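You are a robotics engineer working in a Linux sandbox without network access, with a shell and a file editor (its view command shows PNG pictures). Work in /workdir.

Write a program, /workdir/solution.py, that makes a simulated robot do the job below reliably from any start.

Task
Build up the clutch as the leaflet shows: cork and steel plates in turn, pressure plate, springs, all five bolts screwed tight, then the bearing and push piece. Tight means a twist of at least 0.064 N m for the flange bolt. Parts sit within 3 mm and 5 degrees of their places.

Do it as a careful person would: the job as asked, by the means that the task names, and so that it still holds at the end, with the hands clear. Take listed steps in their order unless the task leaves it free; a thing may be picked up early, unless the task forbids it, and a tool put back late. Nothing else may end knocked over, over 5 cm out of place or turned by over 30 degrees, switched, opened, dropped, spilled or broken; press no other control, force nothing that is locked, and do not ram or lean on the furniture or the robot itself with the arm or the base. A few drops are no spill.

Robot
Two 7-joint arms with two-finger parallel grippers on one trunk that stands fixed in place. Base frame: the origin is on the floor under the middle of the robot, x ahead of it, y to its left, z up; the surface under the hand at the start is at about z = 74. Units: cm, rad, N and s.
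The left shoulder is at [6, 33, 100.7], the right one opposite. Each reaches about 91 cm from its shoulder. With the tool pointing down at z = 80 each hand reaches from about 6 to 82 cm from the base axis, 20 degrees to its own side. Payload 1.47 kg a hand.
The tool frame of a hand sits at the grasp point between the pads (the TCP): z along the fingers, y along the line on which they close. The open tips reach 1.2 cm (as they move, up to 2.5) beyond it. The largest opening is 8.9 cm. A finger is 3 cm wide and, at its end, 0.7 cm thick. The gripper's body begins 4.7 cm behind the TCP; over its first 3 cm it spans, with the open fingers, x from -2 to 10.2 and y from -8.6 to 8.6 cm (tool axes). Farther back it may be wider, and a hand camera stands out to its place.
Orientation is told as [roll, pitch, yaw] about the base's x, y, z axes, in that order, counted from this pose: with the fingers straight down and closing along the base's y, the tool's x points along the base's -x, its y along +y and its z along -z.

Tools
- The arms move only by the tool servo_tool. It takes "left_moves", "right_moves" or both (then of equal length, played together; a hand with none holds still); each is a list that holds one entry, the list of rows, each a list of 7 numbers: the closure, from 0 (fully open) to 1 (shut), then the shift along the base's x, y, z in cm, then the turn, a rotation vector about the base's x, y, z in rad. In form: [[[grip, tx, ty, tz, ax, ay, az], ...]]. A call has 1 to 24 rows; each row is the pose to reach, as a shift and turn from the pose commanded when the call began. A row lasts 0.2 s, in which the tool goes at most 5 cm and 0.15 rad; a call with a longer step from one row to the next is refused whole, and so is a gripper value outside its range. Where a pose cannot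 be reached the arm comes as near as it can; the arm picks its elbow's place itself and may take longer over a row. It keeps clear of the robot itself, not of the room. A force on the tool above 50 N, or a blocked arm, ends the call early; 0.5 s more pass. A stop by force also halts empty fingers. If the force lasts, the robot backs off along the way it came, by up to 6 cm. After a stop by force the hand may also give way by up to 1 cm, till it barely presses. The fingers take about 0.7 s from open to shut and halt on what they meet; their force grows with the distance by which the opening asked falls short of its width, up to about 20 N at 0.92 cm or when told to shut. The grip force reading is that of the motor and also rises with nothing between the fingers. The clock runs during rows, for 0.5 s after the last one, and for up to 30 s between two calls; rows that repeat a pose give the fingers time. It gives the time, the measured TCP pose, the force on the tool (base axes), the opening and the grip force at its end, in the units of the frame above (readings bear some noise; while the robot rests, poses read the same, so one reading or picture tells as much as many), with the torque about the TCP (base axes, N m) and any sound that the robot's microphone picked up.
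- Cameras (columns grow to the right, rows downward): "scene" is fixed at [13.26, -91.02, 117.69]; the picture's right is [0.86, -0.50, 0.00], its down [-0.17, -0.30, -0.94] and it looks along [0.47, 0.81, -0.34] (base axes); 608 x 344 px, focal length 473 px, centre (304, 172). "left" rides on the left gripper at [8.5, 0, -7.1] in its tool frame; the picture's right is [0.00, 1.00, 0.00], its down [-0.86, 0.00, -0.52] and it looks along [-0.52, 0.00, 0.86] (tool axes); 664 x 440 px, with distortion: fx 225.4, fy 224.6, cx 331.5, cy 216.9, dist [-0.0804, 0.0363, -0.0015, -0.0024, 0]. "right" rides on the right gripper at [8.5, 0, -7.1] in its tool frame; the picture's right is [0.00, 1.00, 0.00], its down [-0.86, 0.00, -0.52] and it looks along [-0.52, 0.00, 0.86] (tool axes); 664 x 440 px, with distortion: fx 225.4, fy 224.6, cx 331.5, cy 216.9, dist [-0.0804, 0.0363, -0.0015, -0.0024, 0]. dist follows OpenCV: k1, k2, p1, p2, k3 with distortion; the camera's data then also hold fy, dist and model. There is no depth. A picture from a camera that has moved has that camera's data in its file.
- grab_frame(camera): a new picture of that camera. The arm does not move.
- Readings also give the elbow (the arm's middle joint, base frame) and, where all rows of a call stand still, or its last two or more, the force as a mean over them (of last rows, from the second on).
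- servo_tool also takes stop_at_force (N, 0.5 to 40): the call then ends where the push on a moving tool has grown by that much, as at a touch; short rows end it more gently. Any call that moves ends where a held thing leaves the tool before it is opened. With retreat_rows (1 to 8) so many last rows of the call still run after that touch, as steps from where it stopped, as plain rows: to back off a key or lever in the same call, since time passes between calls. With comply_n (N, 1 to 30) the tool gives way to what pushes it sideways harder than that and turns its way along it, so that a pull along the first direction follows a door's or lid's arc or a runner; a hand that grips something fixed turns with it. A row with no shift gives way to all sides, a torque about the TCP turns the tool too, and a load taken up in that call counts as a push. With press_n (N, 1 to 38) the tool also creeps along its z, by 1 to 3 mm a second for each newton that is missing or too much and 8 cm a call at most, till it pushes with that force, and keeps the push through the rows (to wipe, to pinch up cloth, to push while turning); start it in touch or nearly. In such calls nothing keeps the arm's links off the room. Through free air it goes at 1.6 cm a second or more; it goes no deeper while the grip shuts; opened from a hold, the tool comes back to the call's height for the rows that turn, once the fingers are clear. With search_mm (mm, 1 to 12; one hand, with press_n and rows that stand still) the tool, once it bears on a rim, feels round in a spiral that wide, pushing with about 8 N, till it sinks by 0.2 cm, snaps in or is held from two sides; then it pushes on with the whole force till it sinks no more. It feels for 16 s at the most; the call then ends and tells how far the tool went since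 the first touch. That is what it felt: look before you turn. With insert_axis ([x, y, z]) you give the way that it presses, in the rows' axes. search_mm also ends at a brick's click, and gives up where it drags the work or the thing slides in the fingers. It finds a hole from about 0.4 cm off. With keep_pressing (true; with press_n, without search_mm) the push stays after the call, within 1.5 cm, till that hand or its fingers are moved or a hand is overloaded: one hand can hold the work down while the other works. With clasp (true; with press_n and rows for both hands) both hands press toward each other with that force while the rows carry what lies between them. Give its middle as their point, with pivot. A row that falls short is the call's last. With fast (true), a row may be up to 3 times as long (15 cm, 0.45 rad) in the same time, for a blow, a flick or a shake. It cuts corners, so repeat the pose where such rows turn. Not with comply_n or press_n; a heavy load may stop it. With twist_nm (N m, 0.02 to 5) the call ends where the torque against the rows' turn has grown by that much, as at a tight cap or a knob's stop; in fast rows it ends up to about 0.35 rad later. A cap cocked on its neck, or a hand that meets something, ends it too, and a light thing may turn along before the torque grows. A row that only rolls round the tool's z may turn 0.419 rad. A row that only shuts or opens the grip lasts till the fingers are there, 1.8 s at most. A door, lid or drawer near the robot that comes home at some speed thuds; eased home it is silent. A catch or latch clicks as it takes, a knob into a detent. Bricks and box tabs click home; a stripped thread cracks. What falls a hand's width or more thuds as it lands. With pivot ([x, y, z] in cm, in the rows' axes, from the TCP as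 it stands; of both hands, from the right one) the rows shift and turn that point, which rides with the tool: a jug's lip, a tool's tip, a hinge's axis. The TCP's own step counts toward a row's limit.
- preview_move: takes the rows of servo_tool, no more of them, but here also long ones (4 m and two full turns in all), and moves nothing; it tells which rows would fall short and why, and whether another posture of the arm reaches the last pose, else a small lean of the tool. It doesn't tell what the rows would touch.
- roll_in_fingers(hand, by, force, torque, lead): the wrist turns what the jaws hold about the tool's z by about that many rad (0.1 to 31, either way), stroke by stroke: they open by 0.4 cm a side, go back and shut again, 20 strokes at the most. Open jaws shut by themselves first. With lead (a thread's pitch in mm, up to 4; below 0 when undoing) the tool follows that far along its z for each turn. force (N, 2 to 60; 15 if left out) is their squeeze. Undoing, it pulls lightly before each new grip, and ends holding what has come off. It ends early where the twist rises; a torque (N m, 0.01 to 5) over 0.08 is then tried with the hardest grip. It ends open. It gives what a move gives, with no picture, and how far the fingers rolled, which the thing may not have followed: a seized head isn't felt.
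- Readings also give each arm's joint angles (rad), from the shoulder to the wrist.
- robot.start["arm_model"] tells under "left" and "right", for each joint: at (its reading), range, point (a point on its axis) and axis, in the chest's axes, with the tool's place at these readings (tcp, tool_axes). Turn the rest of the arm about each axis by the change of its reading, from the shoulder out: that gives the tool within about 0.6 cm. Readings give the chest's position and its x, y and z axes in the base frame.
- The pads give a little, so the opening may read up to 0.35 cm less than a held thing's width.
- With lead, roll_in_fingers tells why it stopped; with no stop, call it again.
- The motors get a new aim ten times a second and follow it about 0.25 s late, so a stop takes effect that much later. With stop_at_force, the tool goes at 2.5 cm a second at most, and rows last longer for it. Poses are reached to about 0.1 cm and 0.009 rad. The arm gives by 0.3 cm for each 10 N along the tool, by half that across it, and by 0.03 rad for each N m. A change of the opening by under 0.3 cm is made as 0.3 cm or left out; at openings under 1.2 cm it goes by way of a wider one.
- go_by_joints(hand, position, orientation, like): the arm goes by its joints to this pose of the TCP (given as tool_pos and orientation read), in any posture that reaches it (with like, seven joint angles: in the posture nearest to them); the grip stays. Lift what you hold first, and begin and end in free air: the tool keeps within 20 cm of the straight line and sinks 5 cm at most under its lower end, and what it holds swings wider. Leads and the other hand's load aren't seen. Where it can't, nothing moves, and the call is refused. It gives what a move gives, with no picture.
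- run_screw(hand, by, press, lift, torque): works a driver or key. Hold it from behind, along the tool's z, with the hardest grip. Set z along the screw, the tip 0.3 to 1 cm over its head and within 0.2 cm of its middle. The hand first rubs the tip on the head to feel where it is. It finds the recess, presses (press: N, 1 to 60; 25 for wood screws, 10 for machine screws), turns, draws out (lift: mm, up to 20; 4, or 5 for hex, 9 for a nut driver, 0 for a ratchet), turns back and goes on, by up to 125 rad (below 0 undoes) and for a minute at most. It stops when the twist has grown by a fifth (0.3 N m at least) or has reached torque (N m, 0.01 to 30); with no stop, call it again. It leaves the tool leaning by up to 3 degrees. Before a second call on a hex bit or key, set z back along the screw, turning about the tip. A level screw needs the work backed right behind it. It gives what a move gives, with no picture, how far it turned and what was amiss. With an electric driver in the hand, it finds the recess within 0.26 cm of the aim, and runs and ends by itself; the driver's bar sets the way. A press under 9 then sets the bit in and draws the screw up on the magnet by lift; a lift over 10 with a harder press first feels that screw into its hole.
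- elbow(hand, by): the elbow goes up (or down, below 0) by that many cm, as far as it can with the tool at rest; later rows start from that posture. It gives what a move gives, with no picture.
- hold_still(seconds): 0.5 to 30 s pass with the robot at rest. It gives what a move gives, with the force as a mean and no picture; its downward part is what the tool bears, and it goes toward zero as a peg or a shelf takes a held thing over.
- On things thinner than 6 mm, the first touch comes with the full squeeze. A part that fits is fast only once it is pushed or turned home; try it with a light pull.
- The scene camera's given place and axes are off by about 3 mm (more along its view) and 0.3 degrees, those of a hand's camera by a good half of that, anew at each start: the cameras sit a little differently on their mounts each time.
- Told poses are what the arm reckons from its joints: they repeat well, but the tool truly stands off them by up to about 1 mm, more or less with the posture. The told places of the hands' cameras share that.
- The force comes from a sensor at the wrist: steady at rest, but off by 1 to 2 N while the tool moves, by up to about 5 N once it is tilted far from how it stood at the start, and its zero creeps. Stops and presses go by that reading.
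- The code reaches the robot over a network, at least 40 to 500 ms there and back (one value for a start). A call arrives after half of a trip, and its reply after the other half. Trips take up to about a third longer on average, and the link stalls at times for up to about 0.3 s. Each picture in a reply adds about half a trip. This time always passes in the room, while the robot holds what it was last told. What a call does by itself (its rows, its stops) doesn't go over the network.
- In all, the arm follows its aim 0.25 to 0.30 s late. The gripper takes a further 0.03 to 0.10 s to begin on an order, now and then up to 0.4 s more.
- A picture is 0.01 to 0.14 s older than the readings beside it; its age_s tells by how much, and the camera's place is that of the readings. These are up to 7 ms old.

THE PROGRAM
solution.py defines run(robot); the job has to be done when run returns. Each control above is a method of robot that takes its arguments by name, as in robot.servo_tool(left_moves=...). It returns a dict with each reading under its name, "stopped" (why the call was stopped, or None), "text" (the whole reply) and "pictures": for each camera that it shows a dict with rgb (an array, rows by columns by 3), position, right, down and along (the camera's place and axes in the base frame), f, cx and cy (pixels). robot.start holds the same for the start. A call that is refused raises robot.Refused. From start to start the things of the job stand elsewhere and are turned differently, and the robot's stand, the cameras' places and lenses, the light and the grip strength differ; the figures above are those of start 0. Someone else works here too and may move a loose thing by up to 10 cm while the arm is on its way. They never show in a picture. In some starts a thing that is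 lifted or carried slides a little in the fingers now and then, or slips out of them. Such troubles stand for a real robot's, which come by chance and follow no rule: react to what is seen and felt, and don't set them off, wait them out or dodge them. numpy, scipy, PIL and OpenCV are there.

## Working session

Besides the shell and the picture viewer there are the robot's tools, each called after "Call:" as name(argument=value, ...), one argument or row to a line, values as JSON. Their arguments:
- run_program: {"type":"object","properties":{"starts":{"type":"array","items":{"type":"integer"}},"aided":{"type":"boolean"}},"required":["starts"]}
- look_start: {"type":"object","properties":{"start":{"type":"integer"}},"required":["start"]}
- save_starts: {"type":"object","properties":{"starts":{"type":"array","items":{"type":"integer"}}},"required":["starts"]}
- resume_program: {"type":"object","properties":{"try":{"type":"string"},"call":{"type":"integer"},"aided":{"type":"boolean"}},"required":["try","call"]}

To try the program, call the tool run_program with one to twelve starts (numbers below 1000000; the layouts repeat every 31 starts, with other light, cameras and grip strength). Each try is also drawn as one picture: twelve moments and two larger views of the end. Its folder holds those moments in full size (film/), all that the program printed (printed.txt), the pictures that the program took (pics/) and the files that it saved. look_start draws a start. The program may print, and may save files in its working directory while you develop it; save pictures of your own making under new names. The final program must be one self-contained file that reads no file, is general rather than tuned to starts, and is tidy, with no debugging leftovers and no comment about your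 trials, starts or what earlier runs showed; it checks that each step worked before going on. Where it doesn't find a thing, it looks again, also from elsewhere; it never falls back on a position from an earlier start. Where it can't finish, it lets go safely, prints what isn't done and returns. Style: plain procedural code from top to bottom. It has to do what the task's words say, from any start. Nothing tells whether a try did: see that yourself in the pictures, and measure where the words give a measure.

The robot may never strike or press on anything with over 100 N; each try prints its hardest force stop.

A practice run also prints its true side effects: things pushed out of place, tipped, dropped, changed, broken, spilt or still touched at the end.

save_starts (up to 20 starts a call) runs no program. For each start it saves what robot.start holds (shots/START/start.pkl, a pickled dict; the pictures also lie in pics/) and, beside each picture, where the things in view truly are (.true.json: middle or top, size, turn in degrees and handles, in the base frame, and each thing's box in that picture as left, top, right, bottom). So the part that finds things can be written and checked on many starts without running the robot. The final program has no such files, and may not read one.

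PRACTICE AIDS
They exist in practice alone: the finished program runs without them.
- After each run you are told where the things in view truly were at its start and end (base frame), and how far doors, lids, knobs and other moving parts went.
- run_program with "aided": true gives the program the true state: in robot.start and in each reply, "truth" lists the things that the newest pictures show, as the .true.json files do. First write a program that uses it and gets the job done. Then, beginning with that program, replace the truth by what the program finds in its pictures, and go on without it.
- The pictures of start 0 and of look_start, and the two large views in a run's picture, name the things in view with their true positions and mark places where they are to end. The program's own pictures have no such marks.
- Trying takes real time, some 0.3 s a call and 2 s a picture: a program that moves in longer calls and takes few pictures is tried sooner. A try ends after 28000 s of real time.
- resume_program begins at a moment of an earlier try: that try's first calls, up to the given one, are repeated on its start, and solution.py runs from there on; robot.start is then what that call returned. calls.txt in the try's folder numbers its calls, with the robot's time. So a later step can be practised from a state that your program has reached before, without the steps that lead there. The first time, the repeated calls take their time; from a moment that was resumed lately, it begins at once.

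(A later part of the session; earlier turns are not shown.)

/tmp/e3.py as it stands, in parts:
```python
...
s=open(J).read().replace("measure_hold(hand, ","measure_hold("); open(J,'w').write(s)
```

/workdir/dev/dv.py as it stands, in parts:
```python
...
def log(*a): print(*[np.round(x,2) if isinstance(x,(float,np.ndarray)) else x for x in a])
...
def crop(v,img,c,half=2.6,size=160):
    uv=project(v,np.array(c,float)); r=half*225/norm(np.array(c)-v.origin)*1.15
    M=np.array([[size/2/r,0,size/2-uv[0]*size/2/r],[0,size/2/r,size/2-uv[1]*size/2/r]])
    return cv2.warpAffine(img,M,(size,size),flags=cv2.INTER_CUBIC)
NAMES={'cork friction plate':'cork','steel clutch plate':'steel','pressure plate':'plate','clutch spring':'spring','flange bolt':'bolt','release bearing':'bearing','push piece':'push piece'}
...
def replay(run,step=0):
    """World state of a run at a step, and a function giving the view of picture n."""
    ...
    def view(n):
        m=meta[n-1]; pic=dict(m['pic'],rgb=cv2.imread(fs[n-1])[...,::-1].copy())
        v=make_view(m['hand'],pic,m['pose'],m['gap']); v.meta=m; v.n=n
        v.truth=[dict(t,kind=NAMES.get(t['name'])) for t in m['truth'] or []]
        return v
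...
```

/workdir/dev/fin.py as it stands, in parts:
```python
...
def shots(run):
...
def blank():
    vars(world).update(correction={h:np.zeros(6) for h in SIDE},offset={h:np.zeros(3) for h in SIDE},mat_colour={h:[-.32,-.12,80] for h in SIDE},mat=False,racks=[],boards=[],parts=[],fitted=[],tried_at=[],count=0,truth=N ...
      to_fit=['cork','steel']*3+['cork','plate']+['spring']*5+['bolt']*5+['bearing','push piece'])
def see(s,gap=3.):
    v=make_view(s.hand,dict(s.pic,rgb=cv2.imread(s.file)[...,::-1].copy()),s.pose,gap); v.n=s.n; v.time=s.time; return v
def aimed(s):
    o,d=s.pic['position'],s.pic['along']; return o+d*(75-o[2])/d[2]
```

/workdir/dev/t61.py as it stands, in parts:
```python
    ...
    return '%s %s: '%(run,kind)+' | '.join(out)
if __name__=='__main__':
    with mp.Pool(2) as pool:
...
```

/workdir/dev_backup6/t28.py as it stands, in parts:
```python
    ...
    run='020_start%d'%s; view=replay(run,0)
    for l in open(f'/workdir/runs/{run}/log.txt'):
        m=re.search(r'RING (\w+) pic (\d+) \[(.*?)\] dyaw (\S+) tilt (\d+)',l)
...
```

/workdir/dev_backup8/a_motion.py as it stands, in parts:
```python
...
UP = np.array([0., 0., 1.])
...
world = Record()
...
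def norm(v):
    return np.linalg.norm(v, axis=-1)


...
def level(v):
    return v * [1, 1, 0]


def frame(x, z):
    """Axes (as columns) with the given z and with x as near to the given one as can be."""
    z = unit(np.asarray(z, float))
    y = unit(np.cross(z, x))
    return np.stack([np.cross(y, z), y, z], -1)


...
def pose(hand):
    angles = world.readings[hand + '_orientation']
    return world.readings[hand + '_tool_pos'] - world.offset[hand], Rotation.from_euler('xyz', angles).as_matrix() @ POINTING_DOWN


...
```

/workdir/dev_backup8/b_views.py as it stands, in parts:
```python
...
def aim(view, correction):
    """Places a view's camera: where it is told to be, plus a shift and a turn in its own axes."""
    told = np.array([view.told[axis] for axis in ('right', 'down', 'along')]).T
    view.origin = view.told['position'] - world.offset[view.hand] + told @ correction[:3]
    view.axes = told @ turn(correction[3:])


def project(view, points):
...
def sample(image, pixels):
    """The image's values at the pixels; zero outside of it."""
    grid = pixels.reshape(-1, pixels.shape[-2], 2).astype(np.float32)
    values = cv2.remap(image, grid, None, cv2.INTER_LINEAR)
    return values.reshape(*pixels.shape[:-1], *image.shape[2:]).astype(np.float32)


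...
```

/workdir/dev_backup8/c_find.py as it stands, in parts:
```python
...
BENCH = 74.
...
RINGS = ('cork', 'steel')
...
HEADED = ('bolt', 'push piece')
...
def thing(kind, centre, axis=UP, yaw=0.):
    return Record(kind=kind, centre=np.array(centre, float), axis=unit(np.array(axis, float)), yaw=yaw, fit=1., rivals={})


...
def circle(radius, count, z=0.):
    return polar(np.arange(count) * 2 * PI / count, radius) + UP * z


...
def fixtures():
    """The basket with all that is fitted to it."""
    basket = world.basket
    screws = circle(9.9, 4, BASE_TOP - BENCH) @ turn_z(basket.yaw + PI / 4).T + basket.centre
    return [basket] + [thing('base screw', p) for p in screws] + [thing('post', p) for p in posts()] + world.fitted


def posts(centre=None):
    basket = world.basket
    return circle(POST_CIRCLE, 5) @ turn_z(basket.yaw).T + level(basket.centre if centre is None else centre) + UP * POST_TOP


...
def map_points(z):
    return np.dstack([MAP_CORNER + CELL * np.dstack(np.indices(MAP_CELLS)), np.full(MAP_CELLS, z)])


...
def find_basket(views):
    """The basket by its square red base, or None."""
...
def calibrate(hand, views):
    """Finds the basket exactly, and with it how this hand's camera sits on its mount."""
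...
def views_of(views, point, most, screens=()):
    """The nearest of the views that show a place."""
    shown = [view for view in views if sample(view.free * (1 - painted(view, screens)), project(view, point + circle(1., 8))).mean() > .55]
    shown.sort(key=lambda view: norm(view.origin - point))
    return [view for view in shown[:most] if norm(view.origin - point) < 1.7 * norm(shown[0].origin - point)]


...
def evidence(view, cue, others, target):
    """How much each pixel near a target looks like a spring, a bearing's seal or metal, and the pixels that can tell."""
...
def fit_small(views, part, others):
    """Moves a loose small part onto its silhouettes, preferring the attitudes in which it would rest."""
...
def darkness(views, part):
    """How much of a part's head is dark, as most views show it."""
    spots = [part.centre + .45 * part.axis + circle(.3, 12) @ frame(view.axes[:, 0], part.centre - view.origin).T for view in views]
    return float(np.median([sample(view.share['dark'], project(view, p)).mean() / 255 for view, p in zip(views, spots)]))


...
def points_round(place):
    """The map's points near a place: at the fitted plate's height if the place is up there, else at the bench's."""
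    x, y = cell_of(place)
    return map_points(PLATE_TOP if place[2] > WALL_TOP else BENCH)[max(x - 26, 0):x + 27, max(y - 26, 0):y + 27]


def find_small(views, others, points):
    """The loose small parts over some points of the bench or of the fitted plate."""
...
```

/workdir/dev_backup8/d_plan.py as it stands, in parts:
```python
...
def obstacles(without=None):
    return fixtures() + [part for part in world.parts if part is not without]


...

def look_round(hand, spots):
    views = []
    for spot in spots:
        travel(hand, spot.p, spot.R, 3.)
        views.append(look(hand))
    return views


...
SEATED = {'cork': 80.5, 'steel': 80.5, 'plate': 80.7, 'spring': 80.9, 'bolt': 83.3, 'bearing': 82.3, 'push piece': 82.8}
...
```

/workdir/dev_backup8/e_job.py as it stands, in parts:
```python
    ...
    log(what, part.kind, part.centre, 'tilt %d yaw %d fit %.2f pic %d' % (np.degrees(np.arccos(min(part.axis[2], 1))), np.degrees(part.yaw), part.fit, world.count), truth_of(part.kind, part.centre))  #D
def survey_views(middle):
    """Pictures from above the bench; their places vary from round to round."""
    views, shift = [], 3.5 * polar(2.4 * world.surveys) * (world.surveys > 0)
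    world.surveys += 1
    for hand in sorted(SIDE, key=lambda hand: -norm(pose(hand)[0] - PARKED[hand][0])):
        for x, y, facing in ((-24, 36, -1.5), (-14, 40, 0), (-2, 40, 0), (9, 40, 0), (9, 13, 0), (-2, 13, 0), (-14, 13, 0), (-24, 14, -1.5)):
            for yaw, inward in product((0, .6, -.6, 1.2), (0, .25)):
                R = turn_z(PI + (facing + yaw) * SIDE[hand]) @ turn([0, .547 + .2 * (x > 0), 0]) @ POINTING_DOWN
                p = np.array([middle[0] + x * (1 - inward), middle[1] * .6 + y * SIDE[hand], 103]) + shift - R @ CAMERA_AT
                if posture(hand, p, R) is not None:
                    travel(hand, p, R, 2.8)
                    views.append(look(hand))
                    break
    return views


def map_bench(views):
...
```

View /workdir/view/a.png

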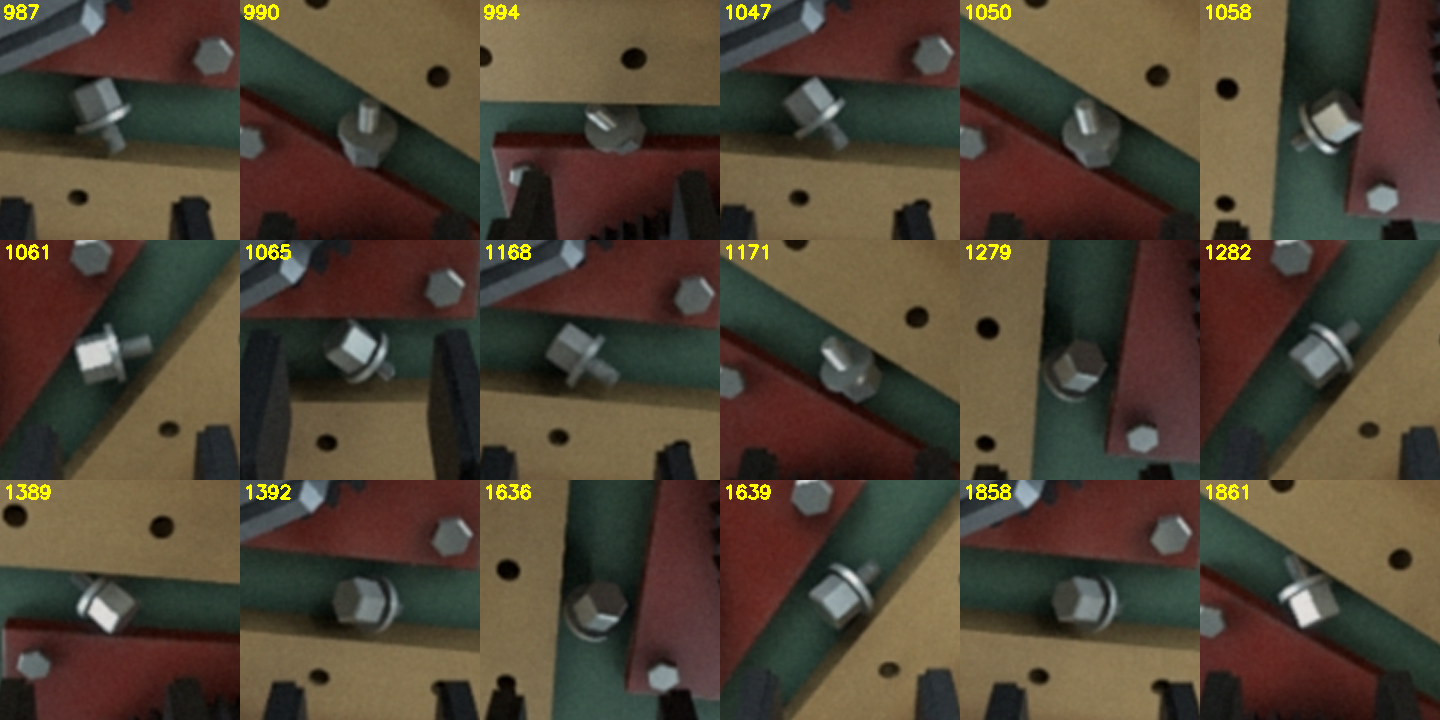

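```bash
cd /workdir/dev; export OMP_NUM_THREADS=1; cat >> fin.py <<'E'
def is_survey(s): return 101<s.pic['position'][2]<105
def rebuild(run,step):
    """World as the final program had it after its first survey, with the parts of a step fitted."""
    global log
    blank(); S=shots(run); k=next(i for i,s in enumerate(S) if not is_survey(s))
    V=[see(s,2.8) for s in S[:k]]; world.basket=find_basket(V); map_bench(V); cen={}
    for i,h in enumerate(('right','left')):
        calibrate(h,[see(s) for s in S[k+2*i:k+2*i+2]]+views_of([v for v in V if v.hand==h],posts().mean(0),2)); cen[h]=world.basket.centre.copy()
    world.basket.centre=(cen['left']+cen['right'])/2; world.offset={h:c-world.basket.centre for h,c in cen.items()}
    for v in V: aim(v,world.correction[v.hand])
    map_bench(V)
    for _ in range(step):
        kind=world.to_fit[0]; seat=posts()[5-world.to_fit.count(kind)] if kind in ('spring','bolt') else world.basket.centre
        if kind not in RINGS: world.fitted.append(thing(kind,level(seat)+UP*(82.75 if kind=='bolt' else SEATED[kind]),yaw=world.basket.yaw))
        world.to_fit.pop(0)
    return S
def survey_before(S,n):
    k=max(i for i,s in enumerate(S) if s.n<n and is_survey(s)); j=k
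    while is_survey(S[j-1]) and k-j<15: j-=1
    return [see(s,2.8) for s in S[j:k+1]]
def show(p): return '%s%s t%d f%.2f'%(p.kind[:3],p.centre.round(1),np.degrees(np.arccos(np.clip(p.axis[2],-1,1))),p.fit)
E
cat > t63.py <<'E'
from fin import *
S=rebuild('027_start100',17); N={s.n:s for s in S}
import dv; dv.search_plate=lambda k:[]
for a,b in ((987,990),(1047,1050),(1058,1061),(1168,1171),(1267,1270),(1279,1282),(1389,1392),(1520,1523),(1636,1639),(1688,1690),(1858,1861)):
    V=survey_before(S,a); map_bench(V)
    F=find_small(V,obstacles(),map_points(BENCH))
    print(a,'survey',[show(p)+'/'+','.join('%.2f'%r.fit for r in p.rivals.values()) for p in F])
    V=[see(N[a]),see(N[b])]
    F=find_small(V,obstacles(),points_round(np.array([66.3,5,74.8])))
    print('    close',[[show(r) for r in p.rivals.values()] for p in F], '|', show(fit_small(V,thing('bolt',[66.4,5,74.8]),obstacles())))
E
time python t63.py
```

```text
calibrate right [-0.04  0.05  0.29] [-0.06  0.5  -0.  ] [56.49  0.02 74.  ] 0.03 0.42 4
calibrate left [ 0.1   0.08 -0.07] [0.05 0.05 0.08] [56.48  0.05 74.  ] 0.05 0.25 4
987 survey ['bea[76.9 -6.1 75.9] t0 f0.90/0.90', 'bol[66.3  4.6 74.9] t106 f0.71/0.71,0.53', 'pus[59.3 -9.3 75.2] t0 f0.65/0.54,0.65']
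    close [['bea[66.1  4.4 74.5] t0 f0.10', 'bol[66.3  4.6 75. ] t107 f0.79', 'pus[66.1  4.5 75.3] t167 f0.69']] | bol[66.3  4.6 75. ] t107 f0.79
1047 survey ['bea[77.1 -6.2 75.9] t0 f0.76/0.76', 'bol[66.3  4.5 74.9] t106 f0.77/0.77,0.58', 'pus[59.3 -9.3 75.2] t0 f0.66/0.54,0.66']
    close [['bea[66.1  4.3 74.5] t0 f0.11', 'bol[66.3  4.5 74.9] t108 f0.80', 'pus[66.4  4.5 74.8] t90 f0.63']] | bol[66.3  4.5 74.9] t108 f0.80
1058 survey ['bea[77.1 -6.2 75.9] t0 f0.76/0.76', 'bol[66.3  4.5 74.9] t106 f0.77/0.77,0.58', 'pus[59.3 -9.3 75.2] t0 f0.66/0.54,0.66']
    close [['bea[65.9  5.  75. ] t0 f0.09', 'bol[66.1  5.2 75. ] t78 f0.78', 'pus[66.2  5.2 75. ] t89 f0.53']] | bol[66.1  5.2 75. ] t77 f0.79
1168 survey ['bea[77.  -6.1 75.9] t0 f0.88/0.88', 'bol[66.4  4.7 74.9] t106 f0.77/0.77,0.58', 'pus[59.3 -9.4 76.5] t178 f0.63/0.56,0.63', 'pus[79.8 64.8 74.8] t90 f0.64/0.26,0.64', 'bol[80.1 62.3 75. ] t108 f0.58/0.58,0.48']
    close [['bea[66.2  4.4 74.5] t0 f0.10', 'bol[66.3  4.6 74.9] t108 f0.82', 'pus[66.4  4.7 75.1] t118 f0.64']] | bol[66.3  4.6 74.9] t108 f0.82
1267 survey ['bea[77.  -6.1 75.9] t0 f0.89/0.89', 'bol[66.4  4.7 74.9] t107 f0.73/0.73,0.55', 'pus[59.3 -9.3 75.2] t0 f0.66/0.55,0.66', 'bol[79.7 63.2 74.9] t105 f0.49/0.49,0.10']
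    close [['bea[66.2  4.4 74.5] t0 f0.11', 'bol[66.3  4.6 74.9] t108 f0.82', 'pus[66.4  4.7 74.8] t90 f0.58']] | bol[66.3  4.6 74.9] t108 f0.82
1279 survey ['bea[77.  -6.1 75.9] t0 f0.89/0.89', 'bol[66.4  4.7 74.9] t107 f0.73/0.73,0.55', 'pus[59.3 -9.3 75.2] t0 f0.66/0.55,0.66', 'bol[79.7 63.2 74.9] t105 f0.49/0.49,0.10']
    close [['bea[66.3  5.3 74.5] t0 f0.11', 'bol[66.4  5.5 74.8] t54 f0.82', 'pus[66.5  5.6 74.9] t53 f0.63']] | bol[66.4  5.5 74.8] t54 f0.82
1389 survey ['bea[77.  -6.1 75.9] t0 f0.88/0.88', 'bol[66.4  5.5 74.8] t49 f0.79/0.79,0.57', 'pus[59.3 -9.3 75.2] t0 f0.65/0.54,0.65']
    close [['bea[66.3  5.3 75.1] t89 f0.30', 'bol[66.4  5.5 74.9] t51 f0.81', 'pus[66.4  5.6 74.9] t53 f0.58']] | bol[66.4  5.5 74.9] t51 f0.81
1520 survey ['bea[77.  -6.1 75.9] t0 f0.84/0.84', 'bol[66.4  5.5 74.8] t54 f0.79/0.79,0.57', 'pus[42.6 -0.6 74.9] t90 f0.77/0.62,0.77']
    close [['bea[66.3  5.3 75.1] t89 f0.31', 'bol[66.4  5.5 74.9] t49 f0.81', 'pus[66.5  5.6 75. ] t51 f0.57']] | bol[66.4  5.5 74.9] t49 f0.81
1636 survey ['bea[77.  -6.1 75.9] t0 f0.86/0.86', 'bol[66.4  5.5 74.7] t55 f0.78/0.78,0.59', 'pus[42.   0.1 74.9] t89 f0.76/0.58,0.76', 'pus[79.9 61.9 75. ] t90 f0.52/0.37,0.52', 'pus[79.8 65.  74.8] t90 f0.51/0.48,0.51']
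    close [['bea[66.3  5.3 74.5] t0 f0.11', 'bol[66.4  5.5 74.8] t54 f0.82', 'pus[66.5  5.6 74.9] t56 f0.64']] | bol[66.4  5.5 74.8] t54 f0.83
1688 survey ['spr[102.6 -30.4  75.3] t86 f0.54/0.54', 'bea[77.  -6.1 75.9] t0 f0.85/0.85', 'bol[66.5  5.5 74.8] t51 f0.78/0.78,0.57', 'pus[42.   0.1 74.8] t89 f0.76/0.57,0.76']
    close [['bea[66.3  5.3 75.1] t89 f0.26', 'bol[66.4  5.5 74.9] t54 f0.77', 'pus[66.5  5.6 74.9] t56 f0.54']] | bol[66.4  5.5 74.9] t54 f0.77
1858 survey ['bea[77.  -6.1 75.9] t0 f0.87/0.87', 'bol[66.5  5.5 74.8] t52 f0.78/0.78,0.57', 'pus[41.4  0.9 74.9] t89 f0.76/0.57,0.76']
    close [['bea[66.3  5.3 75.1] t89 f0.30', 'bol[66.4  5.5 74.9] t48 f0.81', 'pus[66.4  5.5 74.9] t50 f0.58']] | bol[66.4  5.5 74.9] t48 f0.81
real	1m57.259s
user	1m55.848s
sys	0m2.552s
```

```bash
cd /workdir/dev; export OMP_NUM_THREADS=1; cat mkresume.py; python - <<'E'
from fin import *
blank(); S=shots('027_start108'); print(len(S)); last=False
for s in S:
    if s.time and s.time>1050 and not is_survey(s): print('*' if last else ' ',s.n,s.time,s.hand,s.pic['position'].round(0),s.pose[0].round(1),aimed(s).round(0))
    last=is_survey(s)
E
```

```text
"""usage: mkresume.py RUN STEP [LAST] [extra.py] -> builds solution.py that resumes there; prints the call number"""
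import sys,pickle,base64,zlib,os,re,glob
run,step=sys.argv[1],int(sys.argv[2]); last=int(sys.argv[3]) if len(sys.argv)>3 else 99
folder=glob.glob(f'/workdir/runs/{run}')[0]
raw=open(f'{folder}/state_{step}.pkl','rb').read(); t=pickle.loads(zlib.decompress(raw))['at']
calls=[l.split() for l in open(folder+'/calls.txt') if re.match(r'\d+ ',l)]
print('call',[c[:3] for c in calls if abs(float(c[1])-t)<.45], t)
open('x_resume.py','w').write((open(sys.argv[4]).read() if len(sys.argv)>4 else '')+f'''
import base64
STATE=pickle.loads(zlib.decompress(base64.b64decode({base64.b64encode(raw)!r})))
_run0,_attempt0=run,attempt
def get_bearings():
    vars(world).update(STATE); world.to_fit=world.to_fit[len(world.to_fit)-{20-step}:]; world.seat_terrain=heights(fixtures())
    if not hasattr(world,'boards'):
        world.boards=[]
        for p in world.parts: p.rivals={{p.kind:p}}
    return True
def attempt(kind,seat):
    if 20-len(world.to_fit)>{last}: raise SystemExit
    return _attempt0(kind,seat)
def run(robot):
    robot.start.setdefault('arm_model',STATE['arms'])
    try: _run0(robot)
    except SystemExit: pass
''')
os.system('./build.sh x_resume.py')
329
  566 1077.9 right [ 76. -12.  90.] [71.4 -5.6 82.2] [73. -5. 75.]
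  569 1084.0 right [63. -6. 88.] [73.1 -6.5 82.5] [75. -6. 75.]
  572 1089.3 right [65. -3. 87.] [73.5 -5.5 80.5] [73. -5. 75.]
  582 1165.2 right [68.  4. 95.] [59.8 -0.2 89.2] [54. -3. 75.]
  584 1167.0 right [69. -4. 95.] [62.1 -7.1 87.7] [60. -8. 75.]
  649 1328.2 right [ 79. -23.  90.] [ 73.1 -16.9  82.6] [ 73. -17.  75.]
  652 1334.6 right [ 67. -15.  90.] [ 74.7 -18.   82.5] [ 75. -18.  75.]
  654 1338.4 right [ 65. -15.  87.] [ 73.7 -17.5  80.3] [ 73. -17.  75.]
  662 1418.4 right [ 67. -16.  96.] [ 59.7 -19.   89.2] [ 56. -21.  75.]
  664 1426.9 right [66. -5. 96.] [59.  -8.  87.8] [57. -9. 75.]
  723 1522.3 left [ 41. -12.  88.] [47.9 -8.6 79.7] [ 51. -12.  75.]
  727 1527.4 left [ 53. -20.  89.] [ 50.6 -11.9  82. ] [ 51. -12.  75.]
  730 1530.2 left [ 44. -18.  87.] [ 50.9 -12.9  79.6] [ 50. -14.  75.]
  743 1546.2 left [40. -7. 89.] [42.2  0.9 82. ] [42.  1. 75.]
  745 1548.1 left [30.  1. 85.] [39.2  4.  80. ] [43.  1. 75.]
  747 1549.9 left [49.  1. 87.] [40.2 -0.1 79.5] [42.  0. 75.]
  768 1708.8 right [60. -4. 96.] [52.5 -6.4 89.2] [48. -8. 75.]
  770 1715.0 right [67. -9. 95.] [ 58.9 -11.4  87.9] [ 56. -12.  75.]
  834 1813.7 right [ 69. -25.  92.] [ 63.2 -18.6  85.2] [ 62. -17.  75.]
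  836 1815.0 right [ 54. -30.  88.] [ 56.5 -20.3  82.6] [ 63. -17.  75.]
* 878 1885.3 right [ 71. -12.  89.] [ 81.1 -14.2  83.5] [ 84. -14.  75.]
  881 1887.5 right [ 84. -20.  91.] [ 79.5 -13.1  83. ] [ 81. -12.  75.]
* 924 1973.8 right [ 71. -16.  92.] [ 63.2 -18.3  85.3] [ 61. -19.  75.]
  926 1976.2 right [ 57. -25.  92.] [ 62.6 -18.6  85.2] [ 64. -17.  75.]
* 970 2045.1 right [80. -7. 91.] [ 79.8 -14.9  83.1] [ 82. -15.  75.]
  973 2050.1 right [ 73. -20.  88.] [ 80.8 -13.1  83.4] [ 84. -12.  75.]
  975 2052.2 right [ 74. -21.  86.] [ 81.4 -14.   81.8] [ 83. -12.  75.]
  988 2071.9 left [30.  1. 86.] [39.2  4.1 80.3] [43.  1. 75.]
  990 2073.2 left [41. -7. 89.] [42.4  1.2 82.1] [42.  1. 75.]
* 1036 2150.5 right [ 71. -16.  92.] [ 63.2 -18.3  85.2] [ 61. -19.  75.]
  1038 2152.9 right [ 57. -25.  92.] [ 62.5 -18.7  85.3] [ 64. -17.  75.]
* 1090 2229.6 right [ 69. -25.  92.] [ 63.2 -18.7  85.3] [ 62. -17.  75.]
  1092 2232.7 right [ 54. -30.  88.] [ 56.5 -20.4  82.7] [ 63. -17.  75.]
* 1131 2298.6 left [49.  2. 89.] [41.2 -0.5 82. ] [41. -1. 75.]
  1133 2302.3 left [40. 12. 85.] [37.9  2.2 80.1] [41. -1. 75.]
* 1183 2397.0 right [ 71. -16.  92.] [ 63.2 -18.2  85.2] [ 61. -19.  75.]
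  1185 2400.0 right [ 56. -25.  92.] [ 62.5 -18.5  85.3] [ 64. -17.  75.]
* 1234 2474.8 left [35.  1. 89.] [43.1 -0.5 82.1] [43. -0. 75.]
  1237 2482.5 left [49. -2. 89.] [41.2  0.1 82. ] [41.  0. 75.]
  1240 2486.5 left [36.  1. 87.] [44.  -0.6 79.5] [43. -0. 75.]
  1249 2506.3 left [31.  0. 85.] [40.3  3.2 80. ] [44.  0. 75.]
  1251 2510.3 left [42. -8. 89.] [43.5  0.3 81.9] [44.  0. 75.]
* 1291 2574.8 right [46. -7. 93.] [ 53.4 -12.9  88. ] [ 67. -14.  75.]
  1295 2579.9 right [64. -5. 95.] [ 58.9 -11.5  87.9] [ 57. -14.  75.]
  1301 2586.9 right [ 71. -16.  92.] [ 63.2 -18.3  85.3] [ 61. -19.  75.]
  1303 2588.8 right [ 57. -25.  92.] [ 62.5 -18.7  85.2] [ 64. -17.  75.]
  1307 2593.9 right [ 62. -12.  88.] [ 62.9 -19.4  80.4] [ 63. -18.  75.]
  1319 2672.6 left [ 40. -13.  89.] [42.3 -5.1 82. ] [42. -5. 75.]
  1322 2678.1 left [41.  1. 89.] [42.2 -7.2 81.9] [42. -7. 75.]
  1324 2680.3 left [48. -7. 87.] [39.7 -5.7 79.6] [41. -6. 75.]
  1339 2775.6 right [60. -3. 96.] [52.5 -6.3 89.3] [48. -8. 75.]
  1342 2784.2 right [ 70. -10.  95.] [ 62.1 -12.4  87.9] [ 59. -13.  75.]
```

```bash
cd /workdir/dev; export OMP_NUM_THREADS=1; cat > t64.py <<'E'
from fin import *
S=rebuild('027_start108',17); N={s.n:s for s in S}
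ims=[]
for a,b,c in ((834,836,(63,-18.7,75.4)),(924,926,(63,-18.7,75.4)),(1301,1303,(63,-18.7,75.4)),(878,881,(82,-14,75.4)),(970,973,(82,-14,75.4)),(1131,1133,(42,0,74.8))):
    V=survey_before(S,a); map_bench(V)
    F=find_small(V,obstacles(),map_points(BENCH))
    print(a,'survey',[show(p)+'/'+','.join('%.2f'%r.fit for r in p.rivals.values()) for p in F])
    V=[see(N[a]),see(N[b])]
    F=find_small(V,obstacles(),points_round(np.array(c)))
    print('    close',[[show(r) for r in p.rivals.values()] for p in F], '|', show(fit_small(V,thing('bolt',c),obstacles())))
    col=[]
    for v in V:
        im=crop(v,v.rgb,c,3.2,240).copy(); cv2.putText(im,str(v.n),(3,18),0,.6,(255,255,0),2); col.append(im)
        e,m=evidence(v,'metal',obstacles(),np.array(c)); col.append(crop(v,np.dstack([e*m,e*m,np.maximum(e*m,(1-m)*120)]).astype(np.uint8),c,3.2,240))
    ims.append(np.vstack(col))
cv2.imwrite('/workdir/view/a.png',np.hstack(ims)[...,::-1])
E
time python t64.py
```

```text
calibrate right [0.01 0.07 0.21] [-0.1   0.17 -0.11] [61.41 -9.8  74.  ] -0.05 0.35 4
calibrate left [-0.1   0.19 -0.16] [ 0.02  0.37 -0.23] [61.39 -9.91 74.  ] -0.09 0.32 3
834 survey ['spr[ 64.6 -21.7  74.7] t89 f0.87/0.87', 'spr[50.  -1.9 74.7] t89 f0.86/0.86', 'spr[ 64.1 -41.6  75.6] t0 f0.89/0.89', 'spr[ 57.1 -28.6  76.1] t0 f0.83/0.83', 'spr[50.4  3.4 75.6] t0 f0.87/0.87', 'bea[82.9 17.  74.5] t0 f0.90/0.90', 'bol[73.9 -5.9 75.5] t0 f0.81/0.81,0.63', 'pus[ 81.9 -13.8  75.4] t0 f0.75/0.67,0.75', 'bol[ 50.9 -12.9  74.9] t109 f0.80/0.80,0.64', 'bol[ 73.9 -13.8  75.5] t0 f0.81/0.81,0.64', 'bol[ 73.9 -17.8  75.5] t0 f0.80/0.80,0.70', 'pus[ 62.9 -18.6  75.5] t92 f0.63/0.57,0.63', 'pus[72.2 62.3 77.1] t0 f0.60/0.50,0.60']
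    close [['bea[ 62.9 -18.1  75.6] t89 f0.23', 'bol[ 62.9 -18.5  75.5] t106 f0.56', 'pus[ 62.9 -18.5  75.5] t89 f0.66']] | bol[ 62.9 -18.5  75.5] t106 f0.64
924 survey ['bea[82.9 17.  74.5] t0 f0.90/0.90', 'pus[ 81.9 -13.6  75.4] t0 f0.77/0.70,0.77', 'pus[ 62.9 -18.5  75.5] t90 f0.62/0.58,0.62']
    close [['bea[ 62.9 -18.4  75.5] t89 f0.26', 'bol[ 62.9 -18.6  75.5] t83 f0.62', 'pus[ 62.9 -18.6  75.5] t88 f0.68']] | bol[ 62.9 -18.6  75.5] t83 f0.71
1301 survey ['bea[82.9 17.  74.5] t0 f0.91/0.91', 'pus[42.3 -0.1 74.9] t88 f0.73/0.54,0.73', 'pus[ 62.9 -18.6  75.5] t88 f0.62/0.57,0.62', 'pus[71.8 61.  76.7] t0 f0.56/0.42,0.56']
    close [['bea[ 62.8 -18.4  75.5] t89 f0.28', 'bol[ 62.9 -18.5  75.5] t86 f0.67', 'pus[ 62.9 -18.6  75.5] t90 f0.69']] | bol[ 62.9 -18.5  75.5] t85 f0.74
878 survey ['bea[82.9 17.  74.5] t0 f0.90/0.90', 'pus[ 81.9 -13.6  75.4] t0 f0.70/0.66,0.70', 'pus[ 63.  -18.6  75.4] t88 f0.62/0.58,0.62', 'pus[71.8 61.3 76.5] t0 f0.52/0.40,0.52', 'bol[59.  65.9 76.2] t107 f0.64/0.64,0.48']
    close [['bea[ 81.9 -13.7  75.9] t0 f0.05', 'bol[ 81.9 -13.7  76.4] t179 f0.69', 'pus[ 81.9 -13.7  75.4] t0 f0.74']] | bol[ 81.9 -13.7  76.4] t179 f0.75
970 survey ['bea[83.  17.  74.5] t0 f0.92/0.92', 'pus[ 81.8 -13.6  75.4] t0 f0.76/0.68,0.76', 'pus[ 62.9 -18.5  75.4] t90 f0.59/0.58,0.59', 'pus[84.9 51.9 74.9] t90 f0.49/0.39,0.49', 'pus[84.9 54.7 74.7] t90 f0.47/0.41,0.47']
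    close [['bea[ 81.9 -13.7  75.9] t0 f0.04', 'bol[ 81.9 -13.7  76.3] t178 f0.71', 'pus[ 81.9 -13.7  75.4] t0 f0.74']] | bol[ 81.9 -13.7  76.3] t178 f0.75
1131 survey ['bea[82.9 17.  74.5] t0 f0.91/0.91', 'pus[42.1 -0.3 75. ] t89 f0.74/0.54,0.74', 'pus[ 62.9 -18.2  75.6] t88 f0.61/0.57,0.61', 'pus[85.  51.6 74.7] t90 f0.46/0.18,0.46', 'pus[84.8 54.6 74.7] t90 f0.53/0.28,0.53', 'bol[58.8 66.5 75.1] t0 f0.50/0.50,0.38']
    close [['bea[42.  -0.1 75. ] t89 f0.26', 'bol[42.1 -0.2 74.9] t106 f0.59', 'pus[42.2 -0.3 74.8] t89 f0.80']] | bol[42.1 -0.2 74.9] t107 f0.70
real	1m15.523s
user	1m13.377s
sys	0m1.711s
```

View /workdir/view/a.png

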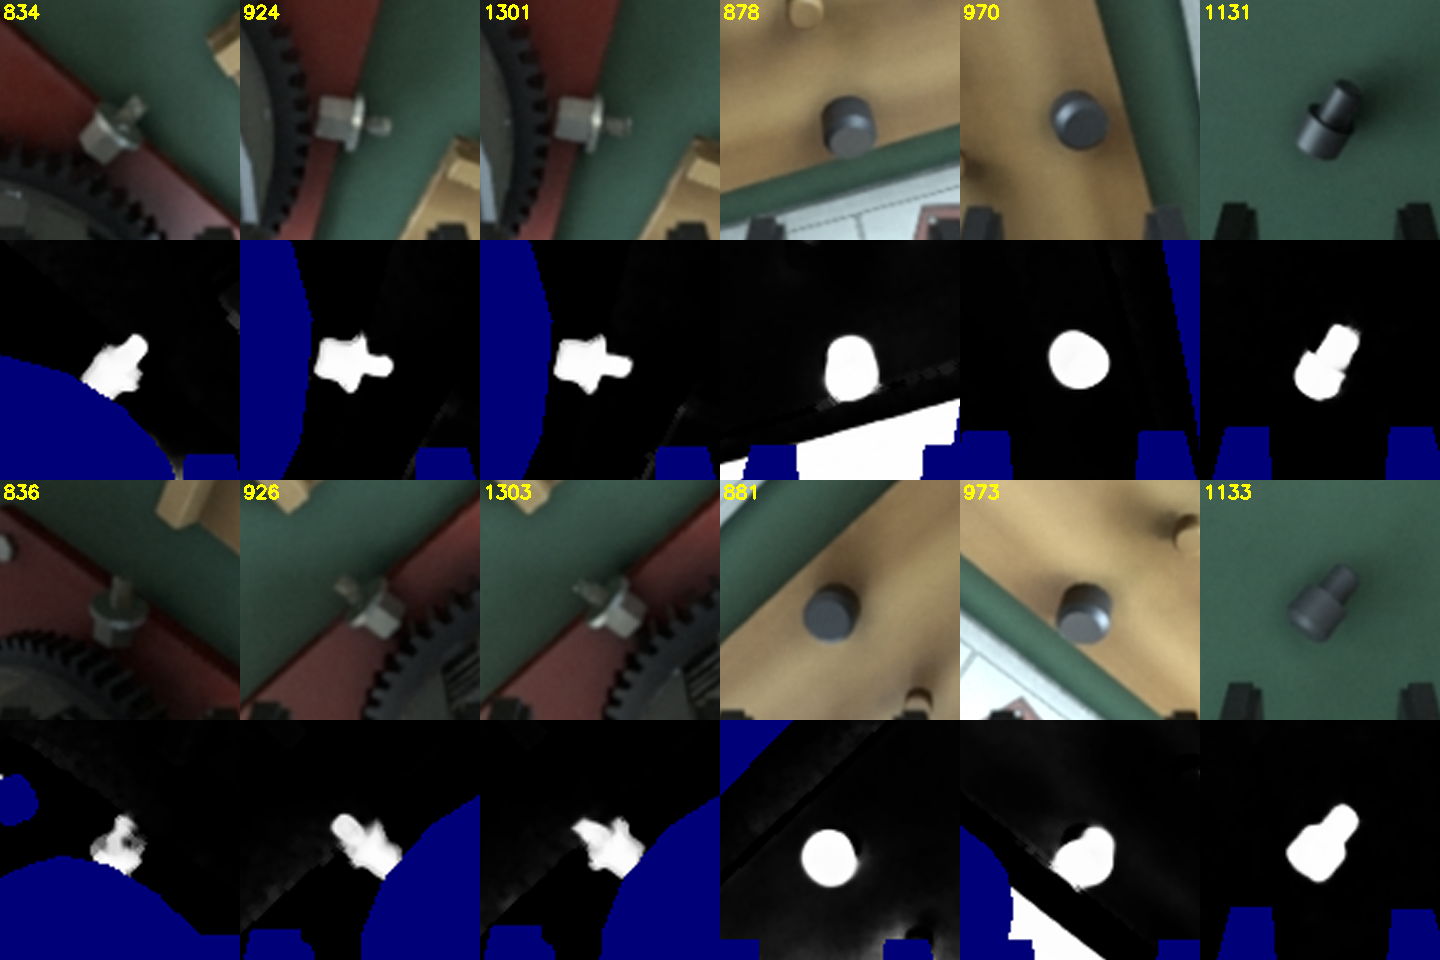

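```bash
cd /workdir/dev; export OMP_NUM_THREADS=1; cat > t65.py <<'E'
from dv import *
import sys, multiprocessing as mp
cv2.setNumThreads(1)
def warmth(v,c,axis):
    pts=c+.45*axis+np.r_[circle(.35,12),circle(.15,6)]@frame(v.axes[:,0],c-v.origin).T
    px=project(v,pts)
    if sample(v.free,px).min()<.5: return None
    rgb=sample(v.rgb,px)+4; r0,b0,l0=world.mat_colour[v.hand]
    return np.median(np.log(rgb[:,0]/rgb[:,2]))-(r0-b0), np.median(np.log(rgb[:,2]/rgb[:,1]))-b0, np.median(rgb.mean(1))/l0
def one(run):
    out=[]
    try: view=replay(run,13)
    except Exception as e: return out
    M=world.metas
    for n in range(2,len(M)):
        if M[n-1]['name']=='look_round' and M[n]['name']=='look_round':
            T=[t for t in M[n]['truth'] or [] if NAMES.get(t['name']) in HEADED and norm(np.array(t['centre'])-M[n]['pose'][0])<9 and t['centre'][2]<79]
            if not T: continue
            V=[view(n),view(n+1)]
            for t in T:
                k=NAMES[t['name']]; c=np.array(t['centre'])
                if min(sample(v.free,project(v,c[None]))[0] for v in V)<.5: continue
                p=fit_small(V,thing(k,c),fixtures())
                w=[warmth(v,p.centre,p.axis) for v in V]
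                if p.fit>.55 and all(w): out.append((run,n,k,*np.mean(w,0),darkness(V,p)))
    return out
if __name__=='__main__':
    runs=[r.split('/')[-1] for r in sorted(glob.glob('/workdir/runs/02[234]_*'))]
    with mp.Pool(2) as pool: R=sum(pool.map(one,runs,1),[])
    pickle.dump(R,open('/tmp/warm.pkl','wb'))
    for k in HEADED:
        X=np.array([r[3:] for r in R if r[2]==k]); print(k,len(X)); print(np.percentile(X,[0,2,10,50,90,98,100],axis=0).T.round(3))
E
time python t65.py
```

```text
bolt 39
[[0.08 0.1  0.13 0.17 0.21 0.22 0.25]
 [0.03 0.05 0.07 0.1  0.13 0.13 0.13]
 [0.83 1.08 1.25 1.67 2.34 2.44 2.5 ]
 [0.01 0.02 0.05 0.19 0.52 0.67 0.82]]
push piece 60
[[0.01 0.02 0.04 0.07 0.11 0.15 0.16]
 [0.14 0.15 0.16 0.19 0.21 0.21 0.22]
 [0.57 0.6  0.68 0.96 1.24 1.31 1.36]
 [0.36 0.46 0.55 0.77 0.95 0.99 0.99]]
real	0m9.068s
user	0m16.678s
sys	0m0.440s
```

```bash
cd /workdir/dev; export OMP_NUM_THREADS=1; grep -h " seen bolt" ../runs/022_start*/log.txt | head -3; cat > t66.py <<'E'
from fin import *
from t65 import warmth
import re, multiprocessing as mp
def one(run):
    out=[]
    view=replay(run,0); M=world.metas; L=open(f'/workdir/runs/{run}/log.txt').read()
    V=[view(n) for n in range(1,17) if M[n-1]['name']=='survey_views']
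    for p in world.parts:
        if p.kind in HEADED and p.fit>.6:
            T=[t for m in M[:16] for t in m['truth'] or [] if NAMES.get(t['name']) in HEADED and norm(np.array(t['centre'])-p.centre)<1.2]
            w=[x for x in (warmth(v,p.centre,p.axis) for v in views_of(V,p.centre,4,[world.basket])) if x]
            if w and T: out.append((run,'survey',NAMES[T[0]['name']],*np.median(w,0),p.centre))
    for k,c,n in re.findall(r' seen (bolt|push piece) (\[.*?\]) tilt \d+ yaw -?\d+ fit [\d.]+ pic (\d+)',L):
        n=int(n); c=np.array(eval(c)); V=[view(n-1),view(n)]
        if c[2]>79: continue
        p=fit_small(V,thing(k,c),fixtures()); w=[x for x in (warmth(v,p.centre,p.axis) for v in V) if x]
        if w: out.append((run,'close',k,*np.median(w,0),c))
    return out
if __name__=='__main__':
    runs=[r.split('/')[-1] for r in sorted(glob.glob('/workdir/runs/02[1234]_*'))]
    with mp.Pool(2) as pool: R=sum(pool.map(one,runs,1),[])
    pickle.dump(R,open('/tmp/warm.pkl','wb'))
    for what in ('survey','close'):
      for k in HEADED:
        X=np.array([r[3:6] for r in R if r[2]==k and r[1]==what]); print(what,k,len(X)); print(np.percentile(X,[0,2,10,50,90,98,100],axis=0).T.round(3))
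    for run,cases in (('027_start108',((834,836,'bolt',(63,-18.7,75.4)),(924,926,'bolt',(63,-18.7,75.4)),(878,881,'push piece',(82,-14,75.4)),(1131,1133,'push piece',(42,0,74.8)))),('027_start100',((987,990,'bolt',(66.3,4.6,75)),(1389,1392,'bolt',(66.4,5.5,74.8)),(1120,1123,'push piece',(59.3,-9.3,75.2))))):
        S=rebuild(run,17); N={s.n:s for s in S}
        for a,b,k,c in cases:
            V=[see(N[a]),see(N[b])]; p=fit_small(V,thing(k,c),fixtures()); print(run,a,k,[np.round(warmth(v,p.centre,p.axis) or 0,2) for v in V])
E
time python t66.py
```

```text
1294  seen bolt [69.04, -6.9, 75.5] tilt 0 yaw 0 fit 0.80 pic 169 TRUTH [-0.04, -0.1, -0.0] yaw -90 tilt 0
1509  seen bolt [69.06, -14.83, 75.5] tilt 0 yaw 0 fit 0.74 pic 174 
1707  seen bolt [42.7, -17.84, 75.0] tilt 107 yaw 0 fit 0.82 pic 179 
survey bolt 47
[[0.11 0.14 0.15 0.2  0.23 0.26 0.26]
 [0.05 0.06 0.07 0.09 0.11 0.12 0.12]
 [0.95 1.05 1.35 1.76 2.   2.11 2.12]]
survey push piece 37
[[0.05 0.05 0.07 0.12 0.15 0.18 0.2 ]
 [0.1  0.12 0.14 0.16 0.18 0.19 0.19]
 [0.63 0.66 0.73 0.93 1.19 1.27 1.3 ]]
close bolt 279
[[-0.    0.05  0.12  0.18  0.23  0.29  0.37]
 [ 0.02  0.03  0.06  0.1   0.13  0.19  0.22]
 [ 0.36  0.87  1.17  1.54  2.26  2.53  2.75]]
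close push piece 45
[[0.01 0.02 0.03 0.07 0.11 0.13 0.17]
 [0.12 0.13 0.16 0.19 0.21 0.21 0.21]
 [0.55 0.59 0.63 0.91 1.2  1.27 1.32]]
calibrate right [0.01 0.07 0.21] [-0.1   0.17 -0.11] [61.41 -9.8  74.  ] -0.05 0.35 4
calibrate left [-0.1   0.19 -0.16] [ 0.02  0.37 -0.23] [61.39 -9.91 74.  ] -0.09 0.32 3
027_start108 834 bolt [array([0.26, 0.04, 1.26], dtype=float32), array([0.22, 0.03, 0.56], dtype=float32)]
027_start108 924 bolt [array([0.27, 0.03, 1.02], dtype=float32), array([0.26, 0.04, 1.02], dtype=float32)]
027_start108 878 push piece [array([0.08, 0.19, 1.25], dtype=float32), array([0.05, 0.21, 1.  ], dtype=float32)]
027_start108 1131 push piece [array([0.08, 0.2 , 0.7 ], dtype=float32), array([0.08, 0.19, 0.85], dtype=float32)]
calibrate right [-0.04  0.05  0.29] [-0.06  0.5  -0.  ] [56.49  0.02 74.  ] 0.03 0.42 4
calibrate left [ 0.1   0.08 -0.07] [0.05 0.05 0.08] [56.48  0.05 74.  ] 0.05 0.25 4
027_start100 987 bolt [array([0.16, 0.09, 1.47], dtype=float32), array([0.3 , 0.01, 1.1 ], dtype=float32)]
027_start100 1389 bolt [array([0.22, 0.1 , 1.79], dtype=float32), array([0.14, 0.12, 1.52], dtype=float32)]
027_start100 1120 push piece [array([0.03, 0.19, 0.79], dtype=float32), array([0.11, 0.14, 0.53], dtype=float32)]
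real	0m58.856s
user	1m29.784s
sys	0m2.339s
```

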